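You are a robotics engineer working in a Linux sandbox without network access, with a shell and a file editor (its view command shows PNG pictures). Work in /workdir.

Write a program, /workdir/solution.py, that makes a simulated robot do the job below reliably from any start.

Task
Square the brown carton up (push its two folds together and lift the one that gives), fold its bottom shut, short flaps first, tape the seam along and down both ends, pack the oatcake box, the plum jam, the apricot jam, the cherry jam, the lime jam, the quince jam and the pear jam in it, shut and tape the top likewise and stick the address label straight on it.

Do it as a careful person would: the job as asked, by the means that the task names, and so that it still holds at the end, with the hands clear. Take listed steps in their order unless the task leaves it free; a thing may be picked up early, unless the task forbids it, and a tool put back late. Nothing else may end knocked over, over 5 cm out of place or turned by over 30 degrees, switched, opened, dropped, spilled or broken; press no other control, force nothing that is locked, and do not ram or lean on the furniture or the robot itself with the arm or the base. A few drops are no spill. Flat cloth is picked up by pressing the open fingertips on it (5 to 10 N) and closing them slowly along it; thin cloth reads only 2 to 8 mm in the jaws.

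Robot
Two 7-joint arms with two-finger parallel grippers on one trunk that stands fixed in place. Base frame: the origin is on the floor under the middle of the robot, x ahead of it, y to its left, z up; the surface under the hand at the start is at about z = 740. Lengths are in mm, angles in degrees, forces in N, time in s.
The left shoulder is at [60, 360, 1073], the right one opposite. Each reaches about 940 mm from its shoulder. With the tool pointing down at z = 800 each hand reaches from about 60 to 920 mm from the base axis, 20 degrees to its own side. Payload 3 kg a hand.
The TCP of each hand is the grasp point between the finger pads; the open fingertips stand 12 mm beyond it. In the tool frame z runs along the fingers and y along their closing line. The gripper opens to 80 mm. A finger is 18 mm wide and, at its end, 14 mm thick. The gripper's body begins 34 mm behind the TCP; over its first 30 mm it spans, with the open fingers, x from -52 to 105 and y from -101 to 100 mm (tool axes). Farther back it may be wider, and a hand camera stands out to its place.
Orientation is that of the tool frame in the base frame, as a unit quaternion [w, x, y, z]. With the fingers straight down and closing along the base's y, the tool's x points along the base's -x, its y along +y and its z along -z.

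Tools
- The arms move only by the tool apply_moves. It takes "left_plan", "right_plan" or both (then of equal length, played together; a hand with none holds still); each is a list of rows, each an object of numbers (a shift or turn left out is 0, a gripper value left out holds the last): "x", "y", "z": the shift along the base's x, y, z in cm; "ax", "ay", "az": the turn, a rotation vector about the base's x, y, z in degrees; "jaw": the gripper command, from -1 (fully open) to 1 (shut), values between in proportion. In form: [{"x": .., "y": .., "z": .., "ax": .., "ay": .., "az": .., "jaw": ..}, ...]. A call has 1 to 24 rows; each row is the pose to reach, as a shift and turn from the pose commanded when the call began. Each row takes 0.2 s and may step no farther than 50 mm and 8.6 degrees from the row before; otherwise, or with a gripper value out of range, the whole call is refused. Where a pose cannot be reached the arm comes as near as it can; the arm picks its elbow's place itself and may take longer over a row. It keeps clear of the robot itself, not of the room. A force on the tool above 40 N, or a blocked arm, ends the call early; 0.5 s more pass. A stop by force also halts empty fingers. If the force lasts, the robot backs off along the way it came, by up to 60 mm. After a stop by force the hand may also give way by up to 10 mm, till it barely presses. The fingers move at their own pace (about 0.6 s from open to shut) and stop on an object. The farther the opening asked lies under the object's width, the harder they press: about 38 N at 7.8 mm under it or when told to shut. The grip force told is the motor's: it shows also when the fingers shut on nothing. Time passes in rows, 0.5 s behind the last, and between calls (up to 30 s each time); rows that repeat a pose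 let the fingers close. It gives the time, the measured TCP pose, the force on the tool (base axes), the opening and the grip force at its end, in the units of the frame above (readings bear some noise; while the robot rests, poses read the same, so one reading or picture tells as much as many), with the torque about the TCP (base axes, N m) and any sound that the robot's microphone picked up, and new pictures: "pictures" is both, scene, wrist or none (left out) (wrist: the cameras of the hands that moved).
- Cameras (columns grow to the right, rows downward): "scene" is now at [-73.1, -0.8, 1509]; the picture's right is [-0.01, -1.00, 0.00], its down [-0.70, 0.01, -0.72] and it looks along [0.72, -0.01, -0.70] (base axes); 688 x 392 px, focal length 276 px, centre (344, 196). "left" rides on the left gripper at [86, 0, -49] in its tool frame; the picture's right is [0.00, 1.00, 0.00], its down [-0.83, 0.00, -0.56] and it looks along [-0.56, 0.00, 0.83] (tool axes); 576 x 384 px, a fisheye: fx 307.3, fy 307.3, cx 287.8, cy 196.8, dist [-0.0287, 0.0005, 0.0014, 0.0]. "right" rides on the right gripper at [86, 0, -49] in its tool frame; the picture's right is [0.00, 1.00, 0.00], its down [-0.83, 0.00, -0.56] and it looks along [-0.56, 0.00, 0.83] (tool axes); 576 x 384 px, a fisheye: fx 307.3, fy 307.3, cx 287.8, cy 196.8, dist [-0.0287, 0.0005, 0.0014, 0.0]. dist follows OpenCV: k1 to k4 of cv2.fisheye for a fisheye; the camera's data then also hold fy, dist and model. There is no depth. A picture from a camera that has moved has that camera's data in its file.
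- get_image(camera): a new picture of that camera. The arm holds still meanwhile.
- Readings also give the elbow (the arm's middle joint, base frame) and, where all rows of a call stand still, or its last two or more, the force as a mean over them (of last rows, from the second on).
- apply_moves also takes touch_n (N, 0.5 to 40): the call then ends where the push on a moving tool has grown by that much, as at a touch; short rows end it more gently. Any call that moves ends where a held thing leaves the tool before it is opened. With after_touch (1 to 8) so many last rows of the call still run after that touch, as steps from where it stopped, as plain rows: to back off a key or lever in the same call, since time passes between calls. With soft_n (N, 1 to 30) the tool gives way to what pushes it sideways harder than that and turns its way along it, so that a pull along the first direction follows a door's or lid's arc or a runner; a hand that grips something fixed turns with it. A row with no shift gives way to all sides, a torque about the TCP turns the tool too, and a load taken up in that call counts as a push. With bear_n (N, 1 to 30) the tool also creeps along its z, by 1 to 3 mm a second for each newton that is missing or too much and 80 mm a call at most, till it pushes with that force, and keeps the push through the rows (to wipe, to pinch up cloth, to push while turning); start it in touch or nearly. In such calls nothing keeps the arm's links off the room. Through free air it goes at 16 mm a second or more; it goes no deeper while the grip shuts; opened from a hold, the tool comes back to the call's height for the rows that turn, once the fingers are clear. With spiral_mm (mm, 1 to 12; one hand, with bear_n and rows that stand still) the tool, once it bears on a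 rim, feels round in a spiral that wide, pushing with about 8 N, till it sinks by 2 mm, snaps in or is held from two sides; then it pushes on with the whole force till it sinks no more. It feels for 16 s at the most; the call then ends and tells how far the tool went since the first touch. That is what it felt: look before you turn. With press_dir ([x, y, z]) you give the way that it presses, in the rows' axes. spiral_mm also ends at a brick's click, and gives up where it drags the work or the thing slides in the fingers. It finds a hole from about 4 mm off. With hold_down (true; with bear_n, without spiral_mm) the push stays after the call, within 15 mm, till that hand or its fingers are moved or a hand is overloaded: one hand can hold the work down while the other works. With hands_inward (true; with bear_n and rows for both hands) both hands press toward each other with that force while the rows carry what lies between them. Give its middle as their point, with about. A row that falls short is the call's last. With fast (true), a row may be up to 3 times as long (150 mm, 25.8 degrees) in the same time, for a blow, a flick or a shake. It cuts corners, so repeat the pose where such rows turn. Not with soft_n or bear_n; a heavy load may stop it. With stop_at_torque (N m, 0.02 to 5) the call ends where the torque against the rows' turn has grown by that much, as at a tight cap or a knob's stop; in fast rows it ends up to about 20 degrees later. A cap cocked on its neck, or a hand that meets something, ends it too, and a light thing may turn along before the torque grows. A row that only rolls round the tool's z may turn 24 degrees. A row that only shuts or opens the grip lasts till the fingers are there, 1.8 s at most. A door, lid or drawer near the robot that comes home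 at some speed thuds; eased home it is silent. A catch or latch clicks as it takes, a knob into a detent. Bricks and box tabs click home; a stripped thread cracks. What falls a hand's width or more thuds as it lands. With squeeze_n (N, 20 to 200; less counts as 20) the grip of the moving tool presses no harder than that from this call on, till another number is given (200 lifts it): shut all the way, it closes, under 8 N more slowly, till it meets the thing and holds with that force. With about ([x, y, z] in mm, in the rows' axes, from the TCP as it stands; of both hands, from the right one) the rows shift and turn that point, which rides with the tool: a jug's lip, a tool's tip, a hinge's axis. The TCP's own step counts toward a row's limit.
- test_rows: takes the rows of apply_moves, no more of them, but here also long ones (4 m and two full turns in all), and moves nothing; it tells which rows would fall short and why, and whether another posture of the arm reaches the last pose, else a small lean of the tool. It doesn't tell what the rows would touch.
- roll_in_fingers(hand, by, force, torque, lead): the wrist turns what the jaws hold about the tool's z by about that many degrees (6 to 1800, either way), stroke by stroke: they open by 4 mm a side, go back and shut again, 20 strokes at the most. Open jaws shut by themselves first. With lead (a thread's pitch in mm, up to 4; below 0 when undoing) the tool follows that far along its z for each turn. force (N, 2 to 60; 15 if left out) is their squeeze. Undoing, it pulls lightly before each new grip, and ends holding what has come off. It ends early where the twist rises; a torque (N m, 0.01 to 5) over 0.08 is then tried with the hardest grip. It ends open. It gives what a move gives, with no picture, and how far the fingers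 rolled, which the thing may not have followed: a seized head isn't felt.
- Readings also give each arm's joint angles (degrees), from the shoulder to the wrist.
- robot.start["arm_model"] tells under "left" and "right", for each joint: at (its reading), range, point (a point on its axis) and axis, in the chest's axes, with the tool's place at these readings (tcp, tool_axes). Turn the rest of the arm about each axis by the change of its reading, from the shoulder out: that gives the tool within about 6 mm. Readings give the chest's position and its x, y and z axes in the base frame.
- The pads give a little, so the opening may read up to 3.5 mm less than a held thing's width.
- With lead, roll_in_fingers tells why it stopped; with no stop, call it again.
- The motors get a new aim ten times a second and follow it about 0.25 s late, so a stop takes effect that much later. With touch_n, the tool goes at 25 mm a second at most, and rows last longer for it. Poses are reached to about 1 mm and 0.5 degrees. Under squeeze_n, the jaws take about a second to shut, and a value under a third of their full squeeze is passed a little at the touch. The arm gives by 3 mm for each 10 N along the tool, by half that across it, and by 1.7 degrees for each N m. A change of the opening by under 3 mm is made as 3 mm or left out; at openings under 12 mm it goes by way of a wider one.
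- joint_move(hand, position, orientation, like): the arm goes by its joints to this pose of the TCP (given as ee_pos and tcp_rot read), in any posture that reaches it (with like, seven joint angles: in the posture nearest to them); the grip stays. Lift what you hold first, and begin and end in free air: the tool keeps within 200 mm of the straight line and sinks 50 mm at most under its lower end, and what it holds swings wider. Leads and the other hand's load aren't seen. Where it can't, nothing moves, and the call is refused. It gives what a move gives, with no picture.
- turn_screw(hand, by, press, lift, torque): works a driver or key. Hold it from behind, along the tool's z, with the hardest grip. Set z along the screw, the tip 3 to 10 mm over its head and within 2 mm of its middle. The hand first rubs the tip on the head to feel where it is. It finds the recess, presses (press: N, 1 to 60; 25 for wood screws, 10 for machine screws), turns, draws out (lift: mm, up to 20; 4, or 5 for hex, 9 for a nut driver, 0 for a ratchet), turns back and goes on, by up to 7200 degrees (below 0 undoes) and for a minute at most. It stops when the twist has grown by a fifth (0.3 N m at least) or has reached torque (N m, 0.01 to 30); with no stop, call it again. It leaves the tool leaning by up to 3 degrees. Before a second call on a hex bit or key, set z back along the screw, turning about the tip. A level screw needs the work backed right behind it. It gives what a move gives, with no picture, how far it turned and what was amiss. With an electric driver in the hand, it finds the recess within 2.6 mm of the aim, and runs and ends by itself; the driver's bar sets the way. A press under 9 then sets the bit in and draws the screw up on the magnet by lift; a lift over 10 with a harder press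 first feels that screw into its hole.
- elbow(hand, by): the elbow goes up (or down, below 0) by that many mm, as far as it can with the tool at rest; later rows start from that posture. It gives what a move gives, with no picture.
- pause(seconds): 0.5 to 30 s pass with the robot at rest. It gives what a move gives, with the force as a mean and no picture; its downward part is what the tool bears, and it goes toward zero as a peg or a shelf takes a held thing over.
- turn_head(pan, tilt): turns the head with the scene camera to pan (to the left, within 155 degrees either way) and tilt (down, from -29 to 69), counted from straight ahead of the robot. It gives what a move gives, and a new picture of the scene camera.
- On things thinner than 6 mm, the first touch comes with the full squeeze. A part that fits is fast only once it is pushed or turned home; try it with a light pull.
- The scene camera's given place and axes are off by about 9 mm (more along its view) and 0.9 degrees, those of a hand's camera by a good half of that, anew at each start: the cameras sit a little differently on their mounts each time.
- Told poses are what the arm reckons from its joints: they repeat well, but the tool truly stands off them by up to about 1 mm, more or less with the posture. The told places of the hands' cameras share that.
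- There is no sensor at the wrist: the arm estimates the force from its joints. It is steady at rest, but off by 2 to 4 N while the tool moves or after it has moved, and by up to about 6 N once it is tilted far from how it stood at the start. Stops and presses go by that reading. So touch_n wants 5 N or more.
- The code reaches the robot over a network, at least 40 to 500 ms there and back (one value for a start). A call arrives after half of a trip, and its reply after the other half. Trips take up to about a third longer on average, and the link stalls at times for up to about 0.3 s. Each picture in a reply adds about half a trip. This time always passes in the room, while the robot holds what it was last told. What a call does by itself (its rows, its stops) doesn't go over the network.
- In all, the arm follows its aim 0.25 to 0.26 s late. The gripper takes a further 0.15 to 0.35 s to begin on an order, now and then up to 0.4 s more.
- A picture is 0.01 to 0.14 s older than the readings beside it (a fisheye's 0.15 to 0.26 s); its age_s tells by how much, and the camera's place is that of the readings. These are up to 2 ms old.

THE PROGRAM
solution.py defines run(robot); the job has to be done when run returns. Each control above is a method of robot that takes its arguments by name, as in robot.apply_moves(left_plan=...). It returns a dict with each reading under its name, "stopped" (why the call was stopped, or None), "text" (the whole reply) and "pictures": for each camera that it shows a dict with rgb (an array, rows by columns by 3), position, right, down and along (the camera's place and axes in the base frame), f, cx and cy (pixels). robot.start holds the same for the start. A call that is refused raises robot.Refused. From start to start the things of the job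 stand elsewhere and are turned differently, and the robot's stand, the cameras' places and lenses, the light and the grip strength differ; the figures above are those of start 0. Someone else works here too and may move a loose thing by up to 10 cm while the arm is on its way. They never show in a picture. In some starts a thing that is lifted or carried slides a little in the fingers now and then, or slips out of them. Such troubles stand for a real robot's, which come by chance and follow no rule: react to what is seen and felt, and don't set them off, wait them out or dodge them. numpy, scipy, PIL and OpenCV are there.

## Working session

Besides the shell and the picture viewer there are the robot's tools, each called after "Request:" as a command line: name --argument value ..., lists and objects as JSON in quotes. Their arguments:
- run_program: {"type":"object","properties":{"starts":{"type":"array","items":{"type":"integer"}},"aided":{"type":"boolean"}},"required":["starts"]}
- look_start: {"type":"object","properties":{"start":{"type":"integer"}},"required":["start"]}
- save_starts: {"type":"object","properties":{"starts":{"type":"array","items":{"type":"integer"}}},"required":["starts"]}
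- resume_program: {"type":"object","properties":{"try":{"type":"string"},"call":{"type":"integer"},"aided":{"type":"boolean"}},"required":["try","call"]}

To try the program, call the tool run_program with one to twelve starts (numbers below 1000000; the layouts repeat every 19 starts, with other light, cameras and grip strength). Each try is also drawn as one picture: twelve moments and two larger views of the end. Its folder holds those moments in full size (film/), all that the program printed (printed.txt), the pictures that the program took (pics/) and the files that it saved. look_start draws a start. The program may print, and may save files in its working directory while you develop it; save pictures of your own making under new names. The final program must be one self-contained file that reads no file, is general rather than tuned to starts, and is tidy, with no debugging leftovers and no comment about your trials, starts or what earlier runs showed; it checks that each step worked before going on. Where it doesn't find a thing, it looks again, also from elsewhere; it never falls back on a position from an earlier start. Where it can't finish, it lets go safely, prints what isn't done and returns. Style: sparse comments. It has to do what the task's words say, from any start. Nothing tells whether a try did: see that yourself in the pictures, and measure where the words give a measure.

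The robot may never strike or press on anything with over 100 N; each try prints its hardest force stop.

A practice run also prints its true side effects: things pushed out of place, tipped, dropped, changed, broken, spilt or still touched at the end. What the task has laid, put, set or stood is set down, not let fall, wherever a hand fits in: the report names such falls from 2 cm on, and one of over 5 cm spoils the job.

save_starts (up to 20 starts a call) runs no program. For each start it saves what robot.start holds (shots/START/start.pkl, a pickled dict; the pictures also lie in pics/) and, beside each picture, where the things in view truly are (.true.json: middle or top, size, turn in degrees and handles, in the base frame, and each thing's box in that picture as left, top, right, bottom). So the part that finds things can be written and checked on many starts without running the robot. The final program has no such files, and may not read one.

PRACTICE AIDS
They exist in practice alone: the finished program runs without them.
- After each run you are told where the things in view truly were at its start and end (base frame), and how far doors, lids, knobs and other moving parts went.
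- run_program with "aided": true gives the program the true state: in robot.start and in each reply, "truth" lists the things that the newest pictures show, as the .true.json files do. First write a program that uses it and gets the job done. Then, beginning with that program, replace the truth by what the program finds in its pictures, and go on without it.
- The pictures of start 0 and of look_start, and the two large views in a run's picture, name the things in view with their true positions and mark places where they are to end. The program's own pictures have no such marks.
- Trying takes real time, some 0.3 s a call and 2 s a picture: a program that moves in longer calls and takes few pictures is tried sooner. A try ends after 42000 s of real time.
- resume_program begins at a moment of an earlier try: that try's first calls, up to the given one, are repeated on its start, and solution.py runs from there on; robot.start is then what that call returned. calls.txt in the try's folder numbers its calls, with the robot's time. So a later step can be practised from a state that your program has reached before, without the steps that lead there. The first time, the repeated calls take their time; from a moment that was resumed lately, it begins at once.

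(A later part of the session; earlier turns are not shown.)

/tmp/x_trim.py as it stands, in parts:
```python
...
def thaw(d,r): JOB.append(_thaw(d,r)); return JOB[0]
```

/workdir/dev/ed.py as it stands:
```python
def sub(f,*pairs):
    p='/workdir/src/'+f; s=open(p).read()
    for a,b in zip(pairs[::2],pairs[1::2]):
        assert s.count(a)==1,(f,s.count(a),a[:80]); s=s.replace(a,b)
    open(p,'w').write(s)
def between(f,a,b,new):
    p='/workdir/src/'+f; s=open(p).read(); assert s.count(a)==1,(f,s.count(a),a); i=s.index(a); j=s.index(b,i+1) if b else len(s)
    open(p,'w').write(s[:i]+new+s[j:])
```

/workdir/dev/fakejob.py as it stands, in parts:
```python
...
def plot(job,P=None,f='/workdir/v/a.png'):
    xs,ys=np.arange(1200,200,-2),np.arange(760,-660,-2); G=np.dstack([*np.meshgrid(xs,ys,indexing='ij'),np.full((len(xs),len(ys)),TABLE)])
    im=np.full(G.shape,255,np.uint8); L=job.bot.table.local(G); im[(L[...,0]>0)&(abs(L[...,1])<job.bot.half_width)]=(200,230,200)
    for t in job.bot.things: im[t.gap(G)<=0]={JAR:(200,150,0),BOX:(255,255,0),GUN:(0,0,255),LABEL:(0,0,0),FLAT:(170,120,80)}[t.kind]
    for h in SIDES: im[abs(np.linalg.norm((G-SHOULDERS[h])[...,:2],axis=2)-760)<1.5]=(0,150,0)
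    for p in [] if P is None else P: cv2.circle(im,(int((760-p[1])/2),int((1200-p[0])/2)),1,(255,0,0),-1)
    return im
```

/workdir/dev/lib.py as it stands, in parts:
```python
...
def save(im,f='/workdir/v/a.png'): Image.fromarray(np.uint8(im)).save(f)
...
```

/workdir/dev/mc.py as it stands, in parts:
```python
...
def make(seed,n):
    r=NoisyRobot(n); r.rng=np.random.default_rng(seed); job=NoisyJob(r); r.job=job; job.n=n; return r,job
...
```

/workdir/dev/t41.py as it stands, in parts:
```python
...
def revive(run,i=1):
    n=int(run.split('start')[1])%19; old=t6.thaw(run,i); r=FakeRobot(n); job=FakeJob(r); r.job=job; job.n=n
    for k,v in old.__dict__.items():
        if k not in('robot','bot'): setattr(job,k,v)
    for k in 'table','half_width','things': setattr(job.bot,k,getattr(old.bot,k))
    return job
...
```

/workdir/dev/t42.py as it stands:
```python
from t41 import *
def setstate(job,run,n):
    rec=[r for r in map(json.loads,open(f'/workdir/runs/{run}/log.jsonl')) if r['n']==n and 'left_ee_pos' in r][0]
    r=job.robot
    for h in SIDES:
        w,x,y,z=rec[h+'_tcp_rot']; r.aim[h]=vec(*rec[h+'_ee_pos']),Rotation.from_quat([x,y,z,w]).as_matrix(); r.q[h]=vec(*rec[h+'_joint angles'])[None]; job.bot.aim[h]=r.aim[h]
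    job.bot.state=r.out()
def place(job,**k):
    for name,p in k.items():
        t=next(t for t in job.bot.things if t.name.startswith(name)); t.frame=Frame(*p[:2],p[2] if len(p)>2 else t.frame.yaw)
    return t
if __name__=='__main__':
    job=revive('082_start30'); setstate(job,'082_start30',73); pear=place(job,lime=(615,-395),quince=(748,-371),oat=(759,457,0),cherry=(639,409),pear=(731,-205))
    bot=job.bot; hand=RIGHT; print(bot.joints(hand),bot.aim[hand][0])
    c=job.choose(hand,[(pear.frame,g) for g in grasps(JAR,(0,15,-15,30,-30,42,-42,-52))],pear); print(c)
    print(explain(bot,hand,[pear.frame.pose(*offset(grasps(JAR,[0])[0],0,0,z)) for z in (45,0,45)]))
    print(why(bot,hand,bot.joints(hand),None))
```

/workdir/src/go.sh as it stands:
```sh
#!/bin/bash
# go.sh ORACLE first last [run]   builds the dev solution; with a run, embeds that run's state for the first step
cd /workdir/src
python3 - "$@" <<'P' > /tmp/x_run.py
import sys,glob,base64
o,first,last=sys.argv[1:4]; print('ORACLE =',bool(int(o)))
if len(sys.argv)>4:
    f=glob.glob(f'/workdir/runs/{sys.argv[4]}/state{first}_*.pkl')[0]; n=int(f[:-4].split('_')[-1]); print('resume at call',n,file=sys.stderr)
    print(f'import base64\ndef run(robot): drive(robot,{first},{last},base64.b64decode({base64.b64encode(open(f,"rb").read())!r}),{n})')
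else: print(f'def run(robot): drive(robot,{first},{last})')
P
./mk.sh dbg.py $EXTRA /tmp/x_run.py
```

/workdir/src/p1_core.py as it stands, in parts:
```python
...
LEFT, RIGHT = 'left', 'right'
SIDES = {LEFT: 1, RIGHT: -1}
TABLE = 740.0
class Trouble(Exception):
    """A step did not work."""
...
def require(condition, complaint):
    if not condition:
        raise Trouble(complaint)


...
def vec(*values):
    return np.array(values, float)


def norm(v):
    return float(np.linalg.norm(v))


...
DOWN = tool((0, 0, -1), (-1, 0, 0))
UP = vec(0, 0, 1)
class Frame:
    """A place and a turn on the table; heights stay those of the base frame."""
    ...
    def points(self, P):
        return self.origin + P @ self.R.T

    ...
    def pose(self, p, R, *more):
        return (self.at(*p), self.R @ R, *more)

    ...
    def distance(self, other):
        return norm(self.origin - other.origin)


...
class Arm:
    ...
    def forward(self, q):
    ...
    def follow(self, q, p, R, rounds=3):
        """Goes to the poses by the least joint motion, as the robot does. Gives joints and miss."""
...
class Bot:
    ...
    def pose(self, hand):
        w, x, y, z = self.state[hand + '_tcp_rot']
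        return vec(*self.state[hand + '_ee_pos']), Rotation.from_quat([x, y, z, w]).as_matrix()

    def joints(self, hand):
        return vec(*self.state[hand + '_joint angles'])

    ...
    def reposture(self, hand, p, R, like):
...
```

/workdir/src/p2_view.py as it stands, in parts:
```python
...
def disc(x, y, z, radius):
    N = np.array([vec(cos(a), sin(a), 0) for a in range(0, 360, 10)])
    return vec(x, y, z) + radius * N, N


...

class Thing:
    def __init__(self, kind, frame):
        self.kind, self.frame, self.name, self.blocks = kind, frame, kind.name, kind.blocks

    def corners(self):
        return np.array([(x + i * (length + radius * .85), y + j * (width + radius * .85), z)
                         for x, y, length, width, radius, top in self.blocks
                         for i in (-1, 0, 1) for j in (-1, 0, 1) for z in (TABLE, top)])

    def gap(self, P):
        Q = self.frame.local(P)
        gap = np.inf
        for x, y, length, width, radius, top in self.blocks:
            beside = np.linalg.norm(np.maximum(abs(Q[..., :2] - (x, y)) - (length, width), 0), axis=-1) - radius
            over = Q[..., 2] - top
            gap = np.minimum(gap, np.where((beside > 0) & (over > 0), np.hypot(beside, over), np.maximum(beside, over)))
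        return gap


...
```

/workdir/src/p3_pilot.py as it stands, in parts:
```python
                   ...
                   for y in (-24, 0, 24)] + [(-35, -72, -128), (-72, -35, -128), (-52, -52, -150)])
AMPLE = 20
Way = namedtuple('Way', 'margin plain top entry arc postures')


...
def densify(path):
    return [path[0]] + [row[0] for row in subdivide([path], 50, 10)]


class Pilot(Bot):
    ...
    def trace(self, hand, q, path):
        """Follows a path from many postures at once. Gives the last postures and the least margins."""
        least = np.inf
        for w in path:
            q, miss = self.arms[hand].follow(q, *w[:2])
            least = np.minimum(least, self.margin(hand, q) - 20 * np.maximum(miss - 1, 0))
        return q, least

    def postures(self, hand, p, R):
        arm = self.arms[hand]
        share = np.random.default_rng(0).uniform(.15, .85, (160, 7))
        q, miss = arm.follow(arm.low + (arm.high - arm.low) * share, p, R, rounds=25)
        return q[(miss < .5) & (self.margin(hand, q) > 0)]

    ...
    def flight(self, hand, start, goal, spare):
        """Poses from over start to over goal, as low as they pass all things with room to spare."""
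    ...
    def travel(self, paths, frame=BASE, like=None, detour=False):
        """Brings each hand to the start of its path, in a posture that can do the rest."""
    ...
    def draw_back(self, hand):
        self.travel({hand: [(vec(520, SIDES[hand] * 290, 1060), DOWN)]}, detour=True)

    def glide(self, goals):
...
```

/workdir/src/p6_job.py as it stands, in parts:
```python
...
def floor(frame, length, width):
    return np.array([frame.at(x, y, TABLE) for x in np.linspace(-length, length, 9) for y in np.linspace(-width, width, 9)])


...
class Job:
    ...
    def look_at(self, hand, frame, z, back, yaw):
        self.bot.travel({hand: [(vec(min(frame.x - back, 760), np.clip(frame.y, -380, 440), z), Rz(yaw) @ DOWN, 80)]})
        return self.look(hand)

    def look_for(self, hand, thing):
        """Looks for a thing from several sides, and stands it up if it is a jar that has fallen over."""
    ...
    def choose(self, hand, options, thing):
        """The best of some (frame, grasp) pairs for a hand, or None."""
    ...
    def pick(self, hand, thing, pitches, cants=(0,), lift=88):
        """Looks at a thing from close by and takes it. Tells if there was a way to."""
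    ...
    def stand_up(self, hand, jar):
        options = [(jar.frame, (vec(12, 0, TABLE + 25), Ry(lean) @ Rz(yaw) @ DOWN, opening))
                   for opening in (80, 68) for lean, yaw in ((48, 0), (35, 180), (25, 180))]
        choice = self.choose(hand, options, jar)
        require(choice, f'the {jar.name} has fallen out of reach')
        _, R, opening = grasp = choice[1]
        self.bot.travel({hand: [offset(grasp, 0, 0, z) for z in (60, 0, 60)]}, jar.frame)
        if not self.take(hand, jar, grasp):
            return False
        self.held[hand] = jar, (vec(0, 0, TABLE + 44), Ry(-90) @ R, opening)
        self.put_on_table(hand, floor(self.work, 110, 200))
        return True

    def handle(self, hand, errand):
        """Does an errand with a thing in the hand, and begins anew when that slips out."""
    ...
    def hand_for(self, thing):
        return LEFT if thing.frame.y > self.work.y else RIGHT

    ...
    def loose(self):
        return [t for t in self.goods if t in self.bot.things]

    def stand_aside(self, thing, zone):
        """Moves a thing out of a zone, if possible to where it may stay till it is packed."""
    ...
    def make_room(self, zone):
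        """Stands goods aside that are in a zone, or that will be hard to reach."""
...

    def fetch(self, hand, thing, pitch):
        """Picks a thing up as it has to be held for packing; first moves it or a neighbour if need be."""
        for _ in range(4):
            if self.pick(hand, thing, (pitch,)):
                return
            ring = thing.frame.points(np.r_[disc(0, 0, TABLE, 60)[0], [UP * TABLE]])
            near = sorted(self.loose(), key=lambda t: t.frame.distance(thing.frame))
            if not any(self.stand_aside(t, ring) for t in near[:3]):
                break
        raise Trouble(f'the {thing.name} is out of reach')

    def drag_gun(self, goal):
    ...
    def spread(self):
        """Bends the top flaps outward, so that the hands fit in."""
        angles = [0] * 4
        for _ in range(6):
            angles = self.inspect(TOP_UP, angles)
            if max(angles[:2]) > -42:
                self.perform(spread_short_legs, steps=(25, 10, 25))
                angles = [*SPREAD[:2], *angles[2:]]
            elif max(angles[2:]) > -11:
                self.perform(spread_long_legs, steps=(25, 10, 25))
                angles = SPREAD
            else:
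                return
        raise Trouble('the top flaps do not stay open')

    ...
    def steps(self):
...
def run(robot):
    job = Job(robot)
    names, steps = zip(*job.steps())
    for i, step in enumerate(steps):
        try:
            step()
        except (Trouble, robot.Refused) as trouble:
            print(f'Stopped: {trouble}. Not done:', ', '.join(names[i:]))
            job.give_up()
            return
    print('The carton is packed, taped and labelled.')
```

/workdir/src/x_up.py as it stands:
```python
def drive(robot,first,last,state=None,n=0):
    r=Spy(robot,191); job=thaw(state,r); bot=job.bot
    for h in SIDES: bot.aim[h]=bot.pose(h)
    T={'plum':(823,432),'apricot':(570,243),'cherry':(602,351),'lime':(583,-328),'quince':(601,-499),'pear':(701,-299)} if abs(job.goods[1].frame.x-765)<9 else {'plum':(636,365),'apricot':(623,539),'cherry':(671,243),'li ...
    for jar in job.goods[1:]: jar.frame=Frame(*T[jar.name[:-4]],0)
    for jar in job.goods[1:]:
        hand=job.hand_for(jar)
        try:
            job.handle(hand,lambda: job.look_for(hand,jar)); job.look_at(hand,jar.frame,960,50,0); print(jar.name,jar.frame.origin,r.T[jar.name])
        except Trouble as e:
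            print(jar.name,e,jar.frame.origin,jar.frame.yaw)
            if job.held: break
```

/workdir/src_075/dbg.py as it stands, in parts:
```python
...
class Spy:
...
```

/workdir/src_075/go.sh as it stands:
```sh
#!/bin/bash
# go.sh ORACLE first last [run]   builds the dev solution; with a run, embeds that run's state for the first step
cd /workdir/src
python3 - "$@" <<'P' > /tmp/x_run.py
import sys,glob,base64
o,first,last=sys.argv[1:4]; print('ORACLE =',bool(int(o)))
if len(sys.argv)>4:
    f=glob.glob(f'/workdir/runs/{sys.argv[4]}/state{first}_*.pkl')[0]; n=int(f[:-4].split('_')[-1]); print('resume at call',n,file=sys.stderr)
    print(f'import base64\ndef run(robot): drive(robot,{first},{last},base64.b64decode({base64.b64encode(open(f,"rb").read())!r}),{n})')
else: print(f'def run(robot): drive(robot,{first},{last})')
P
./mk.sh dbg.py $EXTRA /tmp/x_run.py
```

```bash
cd /workdir/dev; cat > t46.py <<'E'
from t42 import *
job=revive('085_start19'); setstate(job,'085_start19',191); bot=job.bot
for r in map(json.loads,open('/workdir/runs/086_start19/log.jsonl')):
    if 'left_ee_pos' in r and r['call']!='get_image' and r['call']!='pause': print(r['n'],r['call'],r['where'][-50:],np.round(r['left_joint angles']),np.round(r['right_joint angles']),r['note'][:60])
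    elif r['call']=='say': print(r['text'][:100])
for h in SIDES: print(bot.arms[h].low,bot.arms[h].high)
E
OMP_NUM_THREADS=1 python3 t46.py | cut -c1-230
```

```text
192 apply_moves :1245>travel:751>draw_back:761>travel:758>play:237 [ 131.   23. -126.  134.   21.   61.   -8.] [ 24. -14. -14. 135.  -4.  58.  12.] 
193 apply_moves 392>look_for:1251>look_at:1245>travel:758>play:237 [ 124.    9. -110.  140.   13.   44.    5.] [ 24. -14. -14. 135.  -4.  58.  12.] 
196 apply_moves 392>look_for:1253>look_at:1245>travel:758>play:237 [ 123.  -11. -108.  132.  -15.   46.   25.] [ 24. -14. -14. 135.  -4.  58.  12.] 
199 apply_moves 392>look_for:1251>look_at:1245>travel:758>play:237 [ 103.    2. -102.  137.    3.   43.   -1.] [ 24. -14. -14. 135.  -4.  58.  12.] 
202 apply_moves 392>look_for:1253>look_at:1245>travel:758>play:237 [ 118.  -19. -116.  125.  -23.   49.   17.] [ 24. -14. -14. 135.  -4.  58.  12.] 
205 apply_moves 392>look_for:1251>look_at:1245>travel:758>play:237 [ 118.  -19. -116.  125.  -23.   49.   17.] [ 21.  -3. -18. 141.  -2.  42.   5.] 
208 apply_moves 392>look_for:1253>look_at:1245>travel:758>play:237 [ 118.  -19. -116.  125.  -23.   49.   17.] [ 21.   5. -18. 130.   2.  44.   2.] 
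211 apply_moves 92>look_for:1254>stand_up:1378>travel:758>play:237 [ 118.  -19. -116.  125.  -23.   49.   17.] [ 46.  26. -38. 137. -31.  16. 102.] 
212 apply_moves 392>look_for:1254>stand_up:1379>take:1323>play:237 [ 118.  -19. -116.  125.  -23.   49.   17.] [ 44.  31. -36. 136. -30.  13. 102.] 
213 apply_moves for:1254>stand_up:1379>take:1324>feel:273>play:237 [ 118.  -19. -116.  125.  -23.   49.   17.] [ 45.  36. -36. 134. -26.   9. 101.] 
214 apply_moves for:1254>stand_up:1379>take:1324>grip:267>play:237 [ 118.  -19. -116.  125.  -23.   49.   17.] [ 45.  36. -36. 134. -26.   9. 101.] 
215 apply_moves or:1254>stand_up:1379>take:1333>shift:263>play:237 [ 118.  -19. -116.  125.  -23.   49.   17.] [ 50.  22. -42. 138. -29.  20.  98.] 
216 apply_moves 65>put:1340>travel:749>change_posture:769>play:237 [ 118.  -19. -116.  125.  -23.   49.   17.] [ 55.   8. -47. 138. -34.  32.  98.] 
217 joint_move t:1340>travel:749>change_posture:772>reposture:291 [ 118.  -19. -115.  125.  -23.   49.   17.] [ 16.  44. -42.  95.  56. 116.  20.] 
218 apply_moves 382>put_on_table:1365>put:1340>travel:758>play:237 [ 118.  -19. -115.  125.  -23.   49.   17.] [ 14.  49. -38.  94.  58. 113.  17.] 
219 apply_moves :1382>put_on_table:1365>put:1343>feel:273>play:237 [ 118.  -19. -115.  125.  -23.   49.   17.] [ 11.  59. -35.  90.  61. 108.  14.] stopped in row 19 (right hand): the force on the tool change
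220 apply_moves _table:1365>put:1347>let_go:1352>grip:267>play:237 [ 118.  -19. -115.  125.  -23.   49.   17.] [ 11.  59. -35.  90.  61. 108.  14.] 
221 apply_moves table:1365>put:1347>let_go:1355>shift:263>play:237 [ 118.  -19. -115.  125.  -23.   49.   17.] [ 12.  55. -35.  92.  59. 109.  15.] 
222 apply_moves table:1365>put:1347>let_go:1356>shift:263>play:237 [ 118.  -19. -115.  125.  -23.   49.   17.] [ 14.  49. -38.  94.  58. 112.  17.] 
223 apply_moves ook_at:1245>travel:749>change_posture:769>play:237 [ 118.  -19. -115.  125.  -23.   49.   17.] [ 59.  -6. -61. 140.  -9.  43.   4.] 
224 apply_moves look_at:1245>travel:758>play:237 [ 118.  -19. -115.  125.  -23.   49.   17.] [ 59.  -6. -61. 140.  -8.  43.   4.] 
227 apply_moves 392>look_for:1251>look_at:1245>travel:758>play:237 [ 118.  -19. -115.  125.  -23.   49.   17.] [ 61.  -1. -63. 137.  -2.  43.  -1.] 
230 apply_moves 392>look_for:1253>look_at:1245>travel:758>play:237 [ 118.  -19. -115.  125.  -23.   49.   17.] [ 56.  17. -59. 124.  19.  48. -16.] 
233 apply_moves 392>look_for:1251>look_at:1245>travel:758>play:237 [ 118.  -19. -115.  125.  -23.   49.   17.] [ 55.  24. -52. 115.  23.  52. -10.] 
236 apply_moves 392>look_for:1253>look_at:1245>travel:758>play:237 [ 118.  -19. -115.  125.  -23.   49.   17.] [ 48.  32. -49. 103.  28.  57. -13.] 
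239 apply_moves and_up:1378>travel:749>change_posture:769>play:237 [ 118.  -19. -115.  125.  -23.   49.   17.] [ 66.  57. -59. 111.  39.  35.  52.] 
240 joint_move p:1378>travel:749>change_posture:772>reposture:291 [ 118.  -19. -115.  125.  -23.   49.   17.] [ 56.  46. -48. 113.  15.  29.  67.] 
241 apply_moves 92>look_for:1254>stand_up:1378>travel:758>play:237 [ 118.  -19. -115.  125.  -23.   49.   17.] [ 55.  48. -46. 112.  16.  26.  66.] 
242 apply_moves 392>look_for:1254>stand_up:1379>take:1323>play:237 [ 118.  -19. -115.  125.  -23.   49.   17.] [ 53.  51. -43. 111.  18.  24.  67.] 
243 apply_moves for:1254>stand_up:1379>take:1324>feel:273>play:237 [ 118.  -19. -115.  125.  -23.   49.   17.] [ 51.  54. -41. 110.  19.  22.  67.] 
244 apply_moves for:1254>stand_up:1379>take:1324>grip:267>play:237 [ 118.  -19. -115.  125.  -23.   49.   17.] [ 51.  54. -41. 110.  19.  22.  67.] 
245 apply_moves or:1254>stand_up:1379>take:1333>shift:263>play:237 [ 118.  -19. -115.  125.  -23.   49.   17.] [ 56.  45. -48. 113.  14.  29.  67.] 
246 apply_moves _table:1365>put:1340>travel:756>glide:765>play:237 [ 118.  -19. -115.  125.  -23.   49.   17.] [ 58.  42. -50. 114.  13.  30.  67.] 
247 apply_moves 382>put_on_table:1365>put:1340>travel:758>play:237 [ 118.  -19. -115.  125.  -23.   49.   17.] [ -2.  56. -13.  72.  54. 107.  35.] 
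248 apply_moves :1382>put_on_table:1365>put:1343>feel:273>play:237 [ 118.  -19. -115.  125.  -23.   49.   17.] [ -2.  65. -13.  66.  55. 104.  33.] stopped in row 19 (right hand): the force on the tool change
249 apply_moves _table:1365>put:1347>let_go:1352>grip:267>play:237 [ 118.  -19. -115.  125.  -23.   49.   17.] [ -2.  66. -13.  66.  55. 104.  33.] 
250 apply_moves table:1365>put:1347>let_go:1355>shift:263>play:237 [ 118.  -19. -115.  125.  -23.   49.   17.] [ -2.  62. -13.  68.  54. 105.  33.] 
251 apply_moves table:1365>put:1347>let_go:1356>shift:263>play:237 [ 118.  -19. -115.  125.  -23.   49.   17.] [ -2.  54. -13.  72.  54. 107.  36.] 
252 apply_moves look_at:1245>travel:758>play:237 [ 118.  -19. -115.  125.  -23.   49.   17.] [ 28.  13. -24. 121.   7.  48.  -1.] 
[-164.  -99. -164.    6. -164.  -33. -209.] [164.  99. 164. 174. 164. 179. 119.]
[-164.  -99. -164.    6. -164.  -33. -209.] [164.  99. 164. 174. 164. 179. 119.]
```

```bash
cd /workdir/dev; cat > t46.py <<'E'
from t42 import *
job=revive('085_start19'); setstate(job,'086_start19',192); bot=job.bot; h=LEFT
for r in map(json.loads,open('/workdir/runs/085_start19/log.jsonl')):
    if 'left_ee_pos' in r and r['call']!='get_image' and r['call']!='pause' and r['n']>165: print(r['n'],r['call'],r['where'][-60:],np.round(r['left_joint angles']),np.round(r['left_ee_pos']),r['note'][:60])
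goal=(vec(760,432,960),DOWN,80)
fl=bot.flight(h,bot.aim[h],goal,18); top,entry=fl[0],fl[-1]; print(top[0],entry[0])
q,_=bot.trace(h,bot.joints(h)[None],densify([bot.aim[h],top])); print(q,why(bot,h,q[0],None))
qq=q
for w in fl:
    qq,miss=bot.arms[h].follow(qq,*w[:2]); print(qq,miss,why(bot,h,qq[0],None))
Q=bot.postures(h,*entry[:2]); Q=Q[np.argsort(np.linalg.norm(Q-q,axis=1))]
for k in (0,5,10,20,40,60):
    print(Q[k],[why(bot,h,q[0]+(Q[k]-q[0])*s,None) for s in (.1,.2,.3,.5,.7,1)], [round(bot.arms[h].forward(q+(Q[k]-q)*s)[0][0,2]) for s in (.25,.5,.75)])
E
OMP_NUM_THREADS=1 python3 t46.py | cut -c1-230
```

```text
166 apply_moves draw_back:749>travel:746>play:237 [ 131.   23. -126.  134.   21.   62.   -7.] [ 520.  290. 1060.] 
167 apply_moves handle:1345>pick:1275>travel:746>play:237 [ 131.   23. -126.  134.   21.   62.   -7.] [ 520.  290. 1060.] 
170 apply_moves handle:1345>pick:1285>take:1292>play:237 [ 131.   23. -126.  134.   21.   62.   -7.] [ 520.  290. 1060.] 
171 apply_moves handle:1345>pick:1285>take:1293>feel:273>play:237 [ 131.   23. -126.  134.   21.   62.   -7.] [ 520.  290. 1060.] 
172 apply_moves handle:1345>pick:1285>take:1293>grip:267>play:237 [ 131.   23. -126.  134.   21.   62.   -7.] [ 520.  290. 1060.] 
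173 apply_moves handle:1345>pick:1285>take:1302>shift:263>play:237 [ 131.   23. -126.  134.   21.   62.   -7.] [ 520.  290. 1060.] 
174 apply_moves travel:737>change_posture:757>play:237 [ 131.   23. -126.  134.   21.   62.   -7.] [ 520.  290. 1060.] 
175 joint_move travel:737>change_posture:760>reposture:291 [ 131.   23. -126.  134.   21.   62.   -7.] [ 520.  290. 1060.] 
176 apply_moves travel:746>play:237 [ 131.   23. -126.  134.   21.   62.   -7.] [ 520.  290. 1060.] 
177 apply_moves play:237 [ 131.   23. -126.  134.   21.   62.   -7.] [ 520.  290. 1060.] 
178 apply_moves grip:267>play:237 [ 131.   23. -126.  134.   21.   62.   -7.] [ 520.  290. 1060.] 
179 apply_moves let_go:1321>grip:267>play:237 [ 131.   23. -126.  134.   21.   62.   -7.] [ 520.  290. 1060.] 
180 apply_moves let_go:1324>shift:263>play:237 [ 131.   23. -126.  134.   21.   62.   -7.] [ 520.  290. 1060.] 
181 apply_moves let_go:1325>shift:263>play:237 [ 131.   23. -126.  134.   21.   62.   -7.] [ 520.  290. 1060.] 
182 apply_moves shots:1888>travel:746>play:237 [ 131.   23. -126.  134.   21.   62.   -7.] [ 520.  290. 1060.] 
185 apply_moves shots:1888>travel:746>play:237 [ 131.   23. -126.  134.   21.   62.   -7.] [ 520.  290. 1060.] 
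188 apply_moves shots:1888>travel:746>play:237 [ 131.   23. -126.  134.   21.   62.   -7.] [ 520.  290. 1060.] 
191 apply_moves draw_back:749>travel:746>play:237 [ 131.   23. -126.  134.   21.   62.   -7.] [ 520.  290. 1060.] 
[ 519.9  290.4 1059.7] [760. 432. 960.]
[[ 131.1   23.2 -126.2  134.5   21.3   61.3   -7.9]] ('trunk', 17)
[[ 131.1   23.2 -126.2  134.5   21.3   61.3   -7.9]] [0.] ('trunk', 17)
[[ 124.4   14.  -121.   130.4   14.3   57.6   -5. ]] [0.] ('trunk', 61)
[[ 117.9    1.6 -115.   125.5    1.8   55.     1.9]] [0.] ('wall', 120)
[[ 118.   -13.4 -114.5  119.3  -14.7   55.9   11.3]] [0.] ('wall', 51)
[[ 124.   -22.9 -120.2  112.1  -23.3   58.1   14.5]] [0.] ('wall', 18)
[[ 129.3  -30.3 -125.1  104.3  -28.3   60.3   15. ]] [0.] ('wall', 1)
[[ 134.   -37.1 -129.1   95.5  -31.7   62.9   14.2]] [0.] ('wall', -8)
[[ 138.5  -43.9 -132.4   85.5  -34.2   65.8   12.3]] [0.] ('wall', -10)
[ 145.   -39.7 -142.2   86.1  -26.1   63.1    8.3] [('trunk', 48), ('trunk', 80), ('slack0', 86), ('slack0', 78), ('wall', 46), ('wall', 10)] [1084, 1079, 1038]
[ 41.9  62.4 -73.8  83.2  60.   79.1 -34.3] [('trunk', -1), ('trunk', -14), ('trunk', -16), ('trunk', -27), ('trunk', 9), ('wall', 104)] [1135, 1145, 1081]
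[ 37.6  52.8 -62.   84.3  47.7  71.9 -30. ] [('trunk', 2), ('trunk', -7), ('trunk', -6), ('trunk', -6), ('trunk', 30), ('wall', 96)] [1118, 1117, 1058]
[ 30.7  44.7 -49.1  85.4  35.5  66.3 -24.7] [('trunk', 5), ('trunk', 0), ('trunk', 3), ('trunk', 16), ('trunk', 55), ('wall', 86)] [1101, 1090, 1034]
[ 18.   37.4 -30.5  86.5  20.5  61.7 -17.1] [('trunk', 7), ('trunk', 6), ('trunk', 14), ('trunk', 40), ('trunk', 89), ('wall', 72)] [1079, 1053, 1001]
[-7.5 33.5  2.  87.1 -1.3 59.5 -5.1] [('trunk', 8), ('trunk', 11), ('trunk', 27), ('trunk', 73), ('trunk', 142), ('wall', 51)] [1047, 992, 941]
```

```bash
cd /workdir/dev; cat > t47.py <<'E'
import json,glob,numpy as np,collections
mx=collections.defaultdict(list)
for f in sorted(glob.glob('/workdir/runs/08[0-4]_start*/log.jsonl')):
    m={}
    for r in map(json.loads,open(f)):
        if 'left_ee_pos' in r:
            for h in 'left','right':
                q=np.abs(r[h+'_joint angles']); k=(r['tag'][:14],h); m[k]=np.maximum(m.get(k,0),q[[0,2]])
    for k,v in m.items(): mx[k].append(v)
for k,v in mx.items():
    v=np.array(v); print(k,len(v),np.percentile(v[:,0],[50,80,95,100]).round(),np.percentile(v[:,1],[50,80,95,100]).round())
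E
python3 t47.py
```

```text
('taping', 'left') 1 [21. 21. 21. 21.] [33. 33. 33. 33.]
('taping', 'right') 1 [55. 55. 55. 55.] [11. 11. 11. 11.]
('looking round', 'left') 24 [17. 20. 24. 24.] [24. 25. 27. 27.]
('looking round', 'right') 24 [15. 17. 23. 23.] [20. 22. 24. 24.]
('making room', 'left') 24 [29. 37. 53. 60.] [25. 31. 63. 67.]
('making room', 'right') 24 [ 27.  46.  79. 110.] [ 25.  41.  72. 110.]
('squaring the c', 'left') 22 [32. 42. 51. 54.] [45. 56. 56. 68.]
('squaring the c', 'right') 22 [ 43.  57.  63. 110.] [ 20.  37.  57. 110.]
('standing it bo', 'left') 22 [29. 40. 45. 54.] [44. 55. 64. 66.]
('standing it bo', 'right') 22 [11. 27. 41. 47.] [15. 31. 39. 45.]
('shutting the b', 'left') 22 [30. 47. 75. 78.] [ 47.  70. 103. 106.]
('shutting the b', 'right') 22 [18. 31. 34. 36.] [17. 27. 29. 30.]
('taping the bot', 'left') 20 [44. 52. 59. 65.] [58. 65. 70. 73.]
('taping the bot', 'right') 20 [51. 54. 55. 56.] [31. 37. 41. 53.]
('turning it ove', 'left') 19 [41. 43. 49. 51.] [53. 61. 67. 68.]
('turning it ove', 'right') 19 [28. 31. 39. 41.] [32. 35. 41. 42.]
('spreading the ', 'left') 19 [18. 24. 29. 37.] [34. 41. 47. 53.]
('spreading the ', 'right') 19 [27. 31. 34. 35.] [44. 46. 49. 49.]
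('packing', 'left') 19 [42. 60. 64. 70.] [46. 68. 72. 76.]
('packing', 'right') 19 [32. 44. 54. 75.] [34. 38. 42. 63.]
('shutting the t', 'left') 15 [21. 26. 44. 58.] [32. 45. 69. 83.]
('shutting the t', 'right') 15 [33. 46. 63. 75.] [25. 42. 55. 63.]
('taping the top', 'left') 15 [38. 53. 67. 75.] [80. 86. 89. 90.]
('taping the top', 'right') 15 [ 67.  92. 114. 142.] [ 55.  71. 105. 108.]
('sticking the l', 'left') 14 [31. 33. 40. 45.] [67. 74. 78. 79.]
('sticking the l', 'right') 14 [40. 66. 80. 95.] [ 46.  65.  85. 103.]
('drawing the ha', 'left') 14 [10. 24. 40. 49.] [13. 31. 41. 50.]
('drawing the ha', 'right') 14 [ 43.  71.  87. 116.] [ 46.  71.  91. 122.]
('', 'left') 1 [33. 33. 33. 33.] [18. 18. 18. 18.]
('', 'right') 1 [31. 31. 31. 31.] [29. 29. 29. 29.]
```

```bash
cd /workdir/dev; cat > e.py <<'E'
from ed import *
sub('p3_pilot.py','''        self.travel({hand: [(vec(520, SIDES[hand] * 290, 1060), DOWN)]}, detour=True)
''','''        """Takes a hand up into free air, and unwinds its arm."""
        self.travel({hand: [(vec(560, SIDES[hand] * 300, 1080), DOWN)]}, detour=True)
        if norm(self.joints(hand) - EASY_POSTURE) > 90:
            with suppress(self.robot.Refused):
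                self.reposture(hand, *self.aim[hand], EASY_POSTURE)
''','''AMPLE = 20
''','''AMPLE = 20
EASY_POSTURE = vec(0, 0, 0, 125, 0, 60, 0)
''')
sub('p6_job.py','''        choice = self.choose(hand, options, jar)
        require(choice, f'the {jar.name} has fallen out of reach')
        _, R, opening = grasp = choice[1]
''','''        for left in 3, 2, 1, 0:
            if choice := self.choose(hand, options, jar):
                break
            require(left and self.thin_out(jar.frame, 100, jar), f'the {jar.name} has fallen out of reach')
        _, R, opening = grasp = choice[1]
''','''        for _ in range(4):
            if self.pick(hand, thing, (pitch,)):
                return
            ring = thing.frame.points(np.r_[disc(0, 0, TABLE, 60)[0], [UP * TABLE]])
            near = sorted(self.loose(), key=lambda t: t.frame.distance(thing.frame))
            if not any(self.stand_aside(t, ring) for t in near[:3]):
                break
        raise Trouble(f'the {thing.name} is out of reach')
''','''        for left in 4, 3, 2, 1, 0:
            if self.pick(hand, thing, (pitch,)):
                return
            require(left and self.thin_out(thing.frame, 50), f'the {thing.name} is out of reach')
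''','''    def fetch(self''','''    def thin_out(self, place, size, but=None):
        """Stands one of the goods that are nearest to a place aside. Tells if it could."""
        near = sorted((t for t in self.loose() if t is not but), key=lambda t: t.frame.distance(place))
        return any(self.stand_aside(t, floor(place, size, size)) for t in near[:3])

    def fetch(self''')
E
python3 e.py; cat > t48.py <<'E'
from mc import *
seed,n=int(sys.argv[1]),int(sys.argv[2]); r,job=make(seed,n); op=job.put_on_table
def put(hand,*frames):
    t=job.held[hand][0]; a=t.frame
    try: return op(hand,*frames)
    finally: print(t.name,round(a.x),round(a.y),'->',round(t.frame.x),round(t.frame.y))
job.put_on_table=put; ims=[]
for i,(name,step) in enumerate(job.steps()):
    if i in(1,8): ims.append(plot(job))
    try: step()
    except Trouble as e: print(name,e); break
    if i==8: break
print(job.what,*r.warn[:8],sep='\n'); ims.append(plot(job)); save(np.hstack(ims))
E
grep -n "FAIL" /tmp/mc1.out | cut -c1-250; OMP_NUM_THREADS=1 python3 t48.py 10 11 | cut -c1-300
```

```text
11:10 L11: t=892 jm=10 moved=9 [apricot jam 665 530 652 501 21] FAIL packing pack:578><genexpr>:578>handle:234><lambda>:578>stow:583>fetch:335 the pear jam is out of reach
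12:11 L12: t=95 jm=2 moved=3 [plum jam 901 145 963 143 12] FAIL making room <lambda>:649>make_room:319 the plum jam is out of reach
16:15 L16: t=108 jm=2 moved=2 [cherry jam 909 162 957 111 -16] FAIL making room <lambda>:649>make_room:319 the cherry jam is out of reach
64:61 L8: t=123 jm=3 moved=4 [] FAIL squaring the carton square:416>open_out:431>begin:396 no safe way for the arm
71:65 L12: t=132 jm=2 moved=3 [plum jam 902 145 953 192 -14] FAIL making room <lambda>:649>make_room:319 the plum jam is out of reach
88:82 L11: t=903 jm=13 moved=9 [plum jam 774 539 827 572 21] FAIL packing pack:578><genexpr>:578>handle:234><lambda>:578>stow:583>fetch:335 the pear jam is out of reach
oatcake box 666 416 -> 615 433
cherry jam 786 363 -> 724 468
lime jam 651 -210 -> 612 -404
quince jam 644 -322 -> 792 -212
pear jam 734 -204 -> 744 -392
pear jam 744 -392 -> 624 -284
tape gun 884 -339 -> 884 -339
pear jam 624 -284 -> 805 -128
quince jam 792 -212 -> 612 -404
packing the pear jam is out of reach
apricot jam 665 530 753 541 -6
hands 9 shut:533>perform:453
hands 6 shut:533>perform:453
hands 6 shut:533>perform:453
hands 7 shut:533>perform:453
hands 11 shut:533>perform:453
hands 6 shut:533>perform:453
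hands 5 shut:533>perform:453
hands 6 shut:533>perform:453
```

View /workdir/v/a.png

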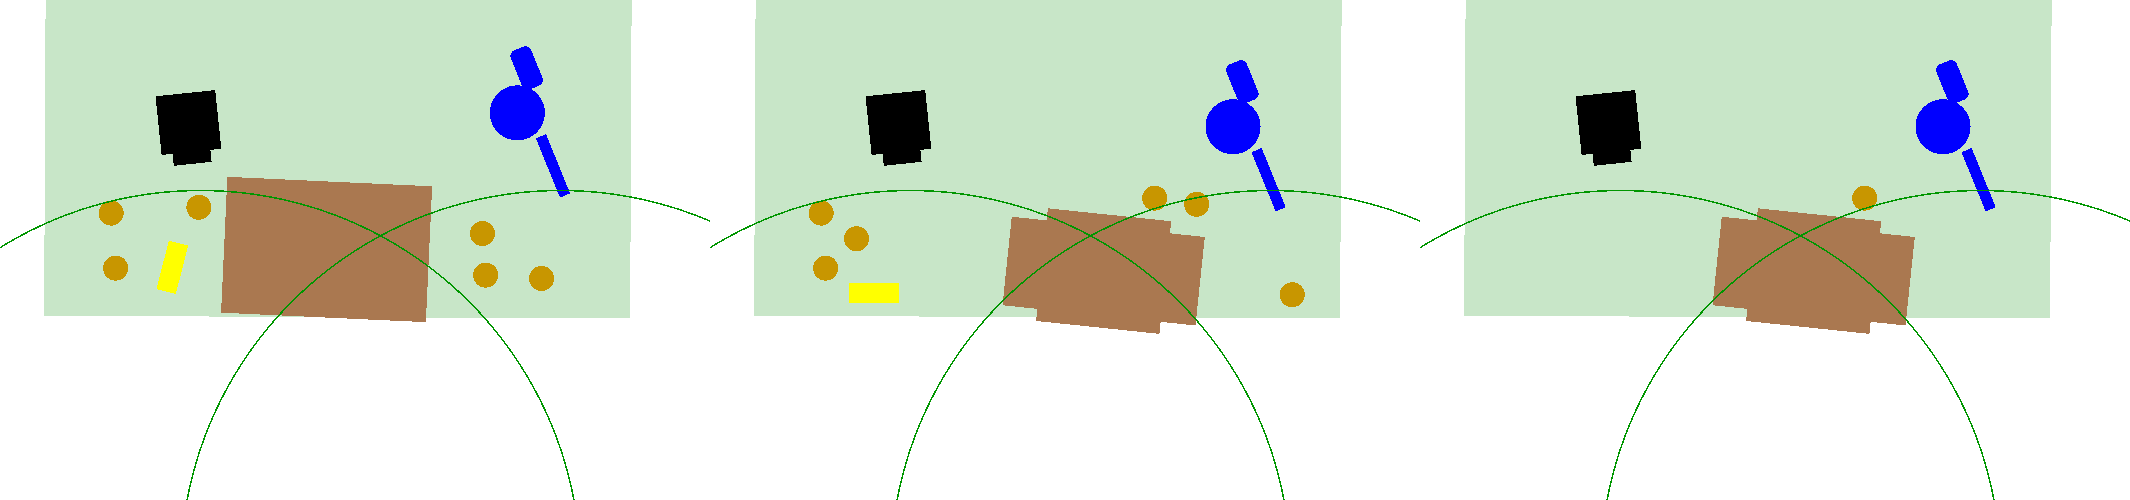

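```bash
cd /workdir/dev; cat > e.py <<'E'
from ed import *
sub('p6_job.py','''        angles = [0] * 4
        for _ in range(6):
''','''        self.make_room(floor(self.work, 135, 205))
        angles = [0] * 4
        for _ in range(6):
''')
E
python3 e.py; export OMP_NUM_THREADS=1; (python3 mc.py 10 1 11; python3 mc.py 44 1 9) | cut -c1-300 & (python3 mc.py 82 1 11; python3 mc.py 61 1 8) | cut -c1-400; wait
```

```text
10 L11: t=1250 jm=12 moved=11 [apricot jam 665 530 744 589 -15] 
44 L9: t=1084 jm=8 moved=6 [] links -24 trunk left shut:533>perform:453
    links -13 trunk right tape:549>run_tape:574>get_ready:565>travel:144
82 L11: t=1318 jm=15 moved=12 [plum jam 774 539 770 610 7] 
61 L8: t=1122 jm=12 moved=7 [plum jam 704 517 663 515 6] 
```

```bash
cd /workdir/src; EXTRA=x_up.py ./go.sh 0 1 1 085_start19
```

```text
resume at call 20
```

Request:
resume_program --try "085_start19" --call 191 --aided true

```text
start 19: the program crashed; ended at 1609 s after 1166 calls; force stops 0; side effects: none; picture: runs/087_start19/film.png
truly, at the start (base frame, mm): oatcake box middle [719.0, 250.0, 770.0], turned 57.0 degrees; brown carton inside top [675.0, 70.0, 828.0], turned -90.0 degrees; plum jam middle [765.0, 368.0, 772.0], turned 77.0 degrees; apricot jam middle [563.0, 234.0, 772.0], turned 22.0 degrees; cherry jam middle [625.0, 432.0, 772.0], turned -41.0 degrees; lime jam middle [599.0, -341.0, 772.0], turned 100.0 degrees; quince jam middle [593.0, -466.0, 772.0], turned -20.0 degrees; pear jam middle [690.0, -287.0, 772.0], turned -75.0 degrees; address label middle [845.0, 295.0, 815.0], turned -90.0 degrees; brown carton back bottom flap middle [626.0, -100.0, 752.0], turned to 0.0 degrees (shut 90.0, open 0.0); brown carton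 back wall middle [720.0, -100.0, 752.0], turned to 178.0 degrees (shut 90.0, open 0.0); brown carton left bottom flap middle [630.0, 105.0, 749.0], turned to 0.0 degrees (shut 90.0, open 0.0); brown carton front bottom flap middle [626.0, 70.0, 742.0], turned to 0.0 degrees (shut 90.0, open 0.0); brown carton back top flap middle [814.0, -100.0, 752.0], turned to 0.0 degrees (shut 90.0, open 0.0); brown carton left wall middle [720.0, 105.0, 749.0], turned to 2.0 degrees (shut 90.0, open 0.0)
truly, at the end (base frame, mm): brown carton middle [720.0, 70.0, 742.0], turned -90.0 degrees; oatcake box middle [719.0, 250.0, 770.0], turned 57.0 degrees; brown carton inside top [675.0, 70.0, 828.0], turned -90.0 degrees; plum jam middle [758.0, 503.0, 772.0], turned -107.0 degrees; apricot jam middle [570.0, 243.0, 764.0], turned -178.0 degrees; cherry jam middle [602.0, 351.0, 765.0], turned -86.0 degrees; lime jam middle [583.0, -328.0, 765.0], turned -152.0 degrees; quince jam middle [601.0, -499.0, 765.0], turned -85.0 degrees; pear jam middle [701.0, -299.0, 765.0], turned -150.0 degrees; address label middle [845.0, 295.0, 815.0], turned -90.0 degrees; brown carton left bottom flap middle [630.0, 105.0, 749.0], turned to 0.0 degrees (shut 90.0, open 0.0); brown carton front bottom flap middle [626.0, 70.0, 742.0], turned to 0.0 degrees (shut 90.0, open 0.0); brown carton left wall middle [720.0, 105.0, 749.0], turned to 2.0 degrees (shut 90.0, open 0.0); brown carton left top flap middle [810.0, 105.0, 749.0], turned to 0.0 degrees (shut 90.0, open 0.0); label feeder middle [871.0, 295.0, 777.0], turned -90.0 degrees; brown carton front top flap middle [814.0, 70.0, 742.0], turned to 0.0 degrees (shut 90.0, open 0.0)
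truly, parts that move: brown carton back bottom flap turns from 90 (shut) to 0 (open) degrees: 0 at the start, 0 to 0 on the way, 0 at the end; brown carton back wall turns from 90 (shut) to 0 (open) degrees: 178 at the start, 178 to 178 on the way, 178 at the end; brown carton left bottom flap turns from 90 (shut) to 0 (open) degrees: 0 at the start, 0 to 0 on the way, 0 at the end; brown carton front bottom flap turns from 90 (shut) to 0 (open) degrees: 0 at the start, 0 to 0 on the way, 0 at the end; brown carton back top flap turns from 90 (shut) to 0 (open) degrees: 0 at the start, 0 to 0 on the way, 0 at the end; brown carton left wall turns from 90 (shut) to 0 (open) degrees: 2 at the start, 2 to 2 on the way, 2 at the end; brown carton left top flap turns from 90 (shut) to 0 (open) degrees: 0 at the start, 0 to 0 on the way, 0 at the end; brown carton front top flap turns from 90 (shut) to 0 (open) degrees: 0 at the start, 0 to 0 on the way, 0 at the end
    self.J = self.jac_wrapped(xp_copy(self.x), f0=self.f)
             ~~~~~~~~~~~~~~~~^^^^^^^^^^^^^^^^^^^^^^^^^^^^
    J, dct = approx_derivative(
             ~~~~~~~~~~~~~~~~~^
        self.fun,
        ^^^^^^^^^
    ...<2 lines>...
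        **self.finite_diff_options,
        ^^^^^^^^^^^^^^^^^^^^^^^^^^^
    )
    ^
    J, _nfev = _dense_difference(fun_wrapped, x0, f0, h,
               ~~~~~~~~~~~~~~~~~^^^^^^^^^^^^^^^^^^^^^^^^
                             use_one_sided, method,
                             ^^^^^^^^^^^^^^^^^^^^^^
                             mf)
                             ^^^
    df = [f_eval - f0 for f_eval in f_evals]
                                    ^^^^^^^
    f = np.atleast_1d(self.fun(x, *self.args, **self.kwargs))
                      ~~~~~~~~^^^^^^^^^^^^^^^^^^^^^^^^^^^^^^
    return np.atleast_1d(self.fun(x))
                         ~~~~~~~~^^^
    return self.f(x, *self.args, **self.kwargs)
           ~~~~~~^^^^^^^^^^^^^^^^^^^^^^^^^^^^^^
  File "solution.py", line 487, in <lambda>
    lambda x: np.concatenate([misses(view, frame.moved(*x), *s) for view, s in zip(views, seen)]),
                                           ~~~~~~~~~~~^^^^
  File "solution.py", line 114, in moved
    return Frame(*self.at(x, y, 0)[:2], self.yaw + yaw)
                  ~~~~~~~^^^^^^^^^
RecursionError: maximum recursion depth exceeded
```

```bash
cd /workdir/dev; grep -n "thin_out" -A3 ../src/p6_job.py | head -40; python3 lg.py 087_start19 | cut -c1-200 | sed -n 1,30p
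```

```text
262:            require(left and self.thin_out(jar.frame, 100, jar), f'the {jar.name} has fallen out of reach')
263-        _, R, opening = grasp = choice[1]
264-        self.bot.travel({hand: [offset(grasp, 0, 0, z) for z in (60, 0, 60)]}, jar.frame)
265-        if not self.take(hand, jar, grasp):
--
369:    def thin_out(self, place, size, but=None):
370-        """Stands one of the goods that are nearest to a place aside. Tells if it could."""
371-        near = sorted((t for t in self.loose() if t is not but), key=lambda t: t.frame.distance(place))
372-        return any(self.stand_aside(t, floor(place, size, size)) for t in near[:3])
--
379:            require(left and self.thin_out(thing.frame, 50), f'the {thing.name} is out of reach')
380-
381-    def drag_gun(self, goal):
382-        """Slides the tape gun by its tail to a place that depends on where it lies."""
222 REFIND cherry jam False moved 0.0 err [0. 0. 0.]
231 REFIND apricot jam True moved 76.9 err [-75.3 -16.9   0. ]
234 REFIND apricot jam False moved 0.0 err [-75.3 -16.9   0. ]
243 REFIND cherry jam False moved 0.0 err [0.7 3.2 0. ]
252 REFIND apricot jam False moved 0.0 err [ 1.3 -2.6  0. ]
261 REFIND cherry jam False moved 0.0 err [2.5 2.3 0. ]
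270 REFIND apricot jam False moved 0.0 err [-1.6 -3.8  0. ]
279 REFIND cherry jam False moved 0.0 err [-1.7  1.6  0. ]
288 REFIND apricot jam False moved 0.0 err [-1.6 -1.8  0. ]
297 REFIND cherry jam False moved 0.0 err [2.9 3.8 0. ]
306 REFIND apricot jam False moved 0.0 err [ 1.4 -2.9  0. ]
315 REFIND cherry jam False moved 0.0 err [1.1 3.1 0. ]
324 REFIND apricot jam False moved 0.0 err [-1.5 -4.1  0. ]
333 REFIND cherry jam False moved 0.0 err [0.7 2.7 0. ]
342 REFIND apricot jam False moved 0.0 err [-0.3 -2.9  0. ]
351 REFIND cherry jam False moved 0.0 err [-2.1  1.8  0. ]
360 REFIND apricot jam False moved 0.0 err [-0.2 -0.9  0. ]
369 REFIND cherry jam False moved 0.0 err [-4.7  4.2  0. ]
378 REFIND apricot jam False moved 0.0 err [-2.1 -2.9  0. ]
387 REFIND cherry jam False moved 0.0 err [2.2 3.6 0. ]
396 REFIND apricot jam False moved 0.0 err [ 0.9 -4.   0. ]
405 REFIND cherry jam False moved 0.0 err [0.4 2.9 0. ]
414 REFIND apricot jam False moved 0.0 err [ 0.7 -2.   0. ]
423 REFIND cherry jam False moved 0.0 err [-0.9  2.   0. ]
432 REFIND apricot jam False moved 0.0 err [ 0.7 -3.   0. ]
441 REFIND cherry jam False moved 0.0 err [-3.7  1.3  0. ]
450 REFIND apricot jam False moved 0.0 err [ 0.8 -4.   0. ]
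459 REFIND cherry jam False moved 0.0 err [-0.3  3.6  0. ]
468 REFIND apricot jam False moved 0.0 err [ 0.8 -2.   0. ]
477 REFIND cherry jam False moved 0.0 err [0.8 2.6 0. ]
```

```bash
cd /workdir/dev; cat > e.py <<'E'
from ed import *
sub('p6_job.py','self.thin_out(jar.frame, 100, jar)','self.thin_out(jar.frame, 100)',
'def thin_out(self, place, size, but=None)','def thin_out(self, place, size)',
'if t is not but)','if not t.fallen)',
'''        options = [(jar.frame, (vec(12''','''        jar.fallen = True
        options = [(jar.frame, (vec(12''',
'''        self.held[hand] = jar, (vec(0, 0, TABLE + 44)''','''        jar.fallen = False
        self.held[hand] = jar, (vec(0, 0, TABLE + 44)''',
'''        except (Trouble, robot.Refused) as trouble:''','''        except Exception as trouble:''')
sub('p2_view.py','''class Thing:
    def __init__''','''class Thing:
    fallen = False

    def __init__''')
E
python3 e.py; cd ../src; cat > x_up.py <<'E'


def drive(robot,first,last,state=None,n=0):
    r=Spy(robot,173); job=thaw(state,r); bot=job.bot
    for h in SIDES: bot.aim[h]=bot.pose(h)
    T={'plum':(636,365),'apricot':(623,539),'cherry':(671,243),'lime':(618,-308),'quince':(636,-392),'pear':(767,-287)}
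    for jar in job.goods[1:]: jar.frame=Frame(*T[jar.name[:-4]],0)
    for jar in job.goods[1:]:
        hand=job.hand_for(jar)
        try:
            job.handle(hand,lambda: job.look_for(hand,jar)); job.look_at(hand,jar.frame,960,50,0); print(jar.name,jar.frame.origin,r.T[jar.name],r.n)
        except Trouble as e:
            print(jar.name,e,jar.frame.origin,jar.frame.yaw,r.n)
            if job.held: break
E
EXTRA=x_up.py ./go.sh 0 1 1 085_start26; tail -3 ../runs/085_start26/calls.txt | cut -c1-200
```

```text
171 334.6 s pause
172 335.0 s get_image
173 337.4 s apply_movesresume at call 20
```

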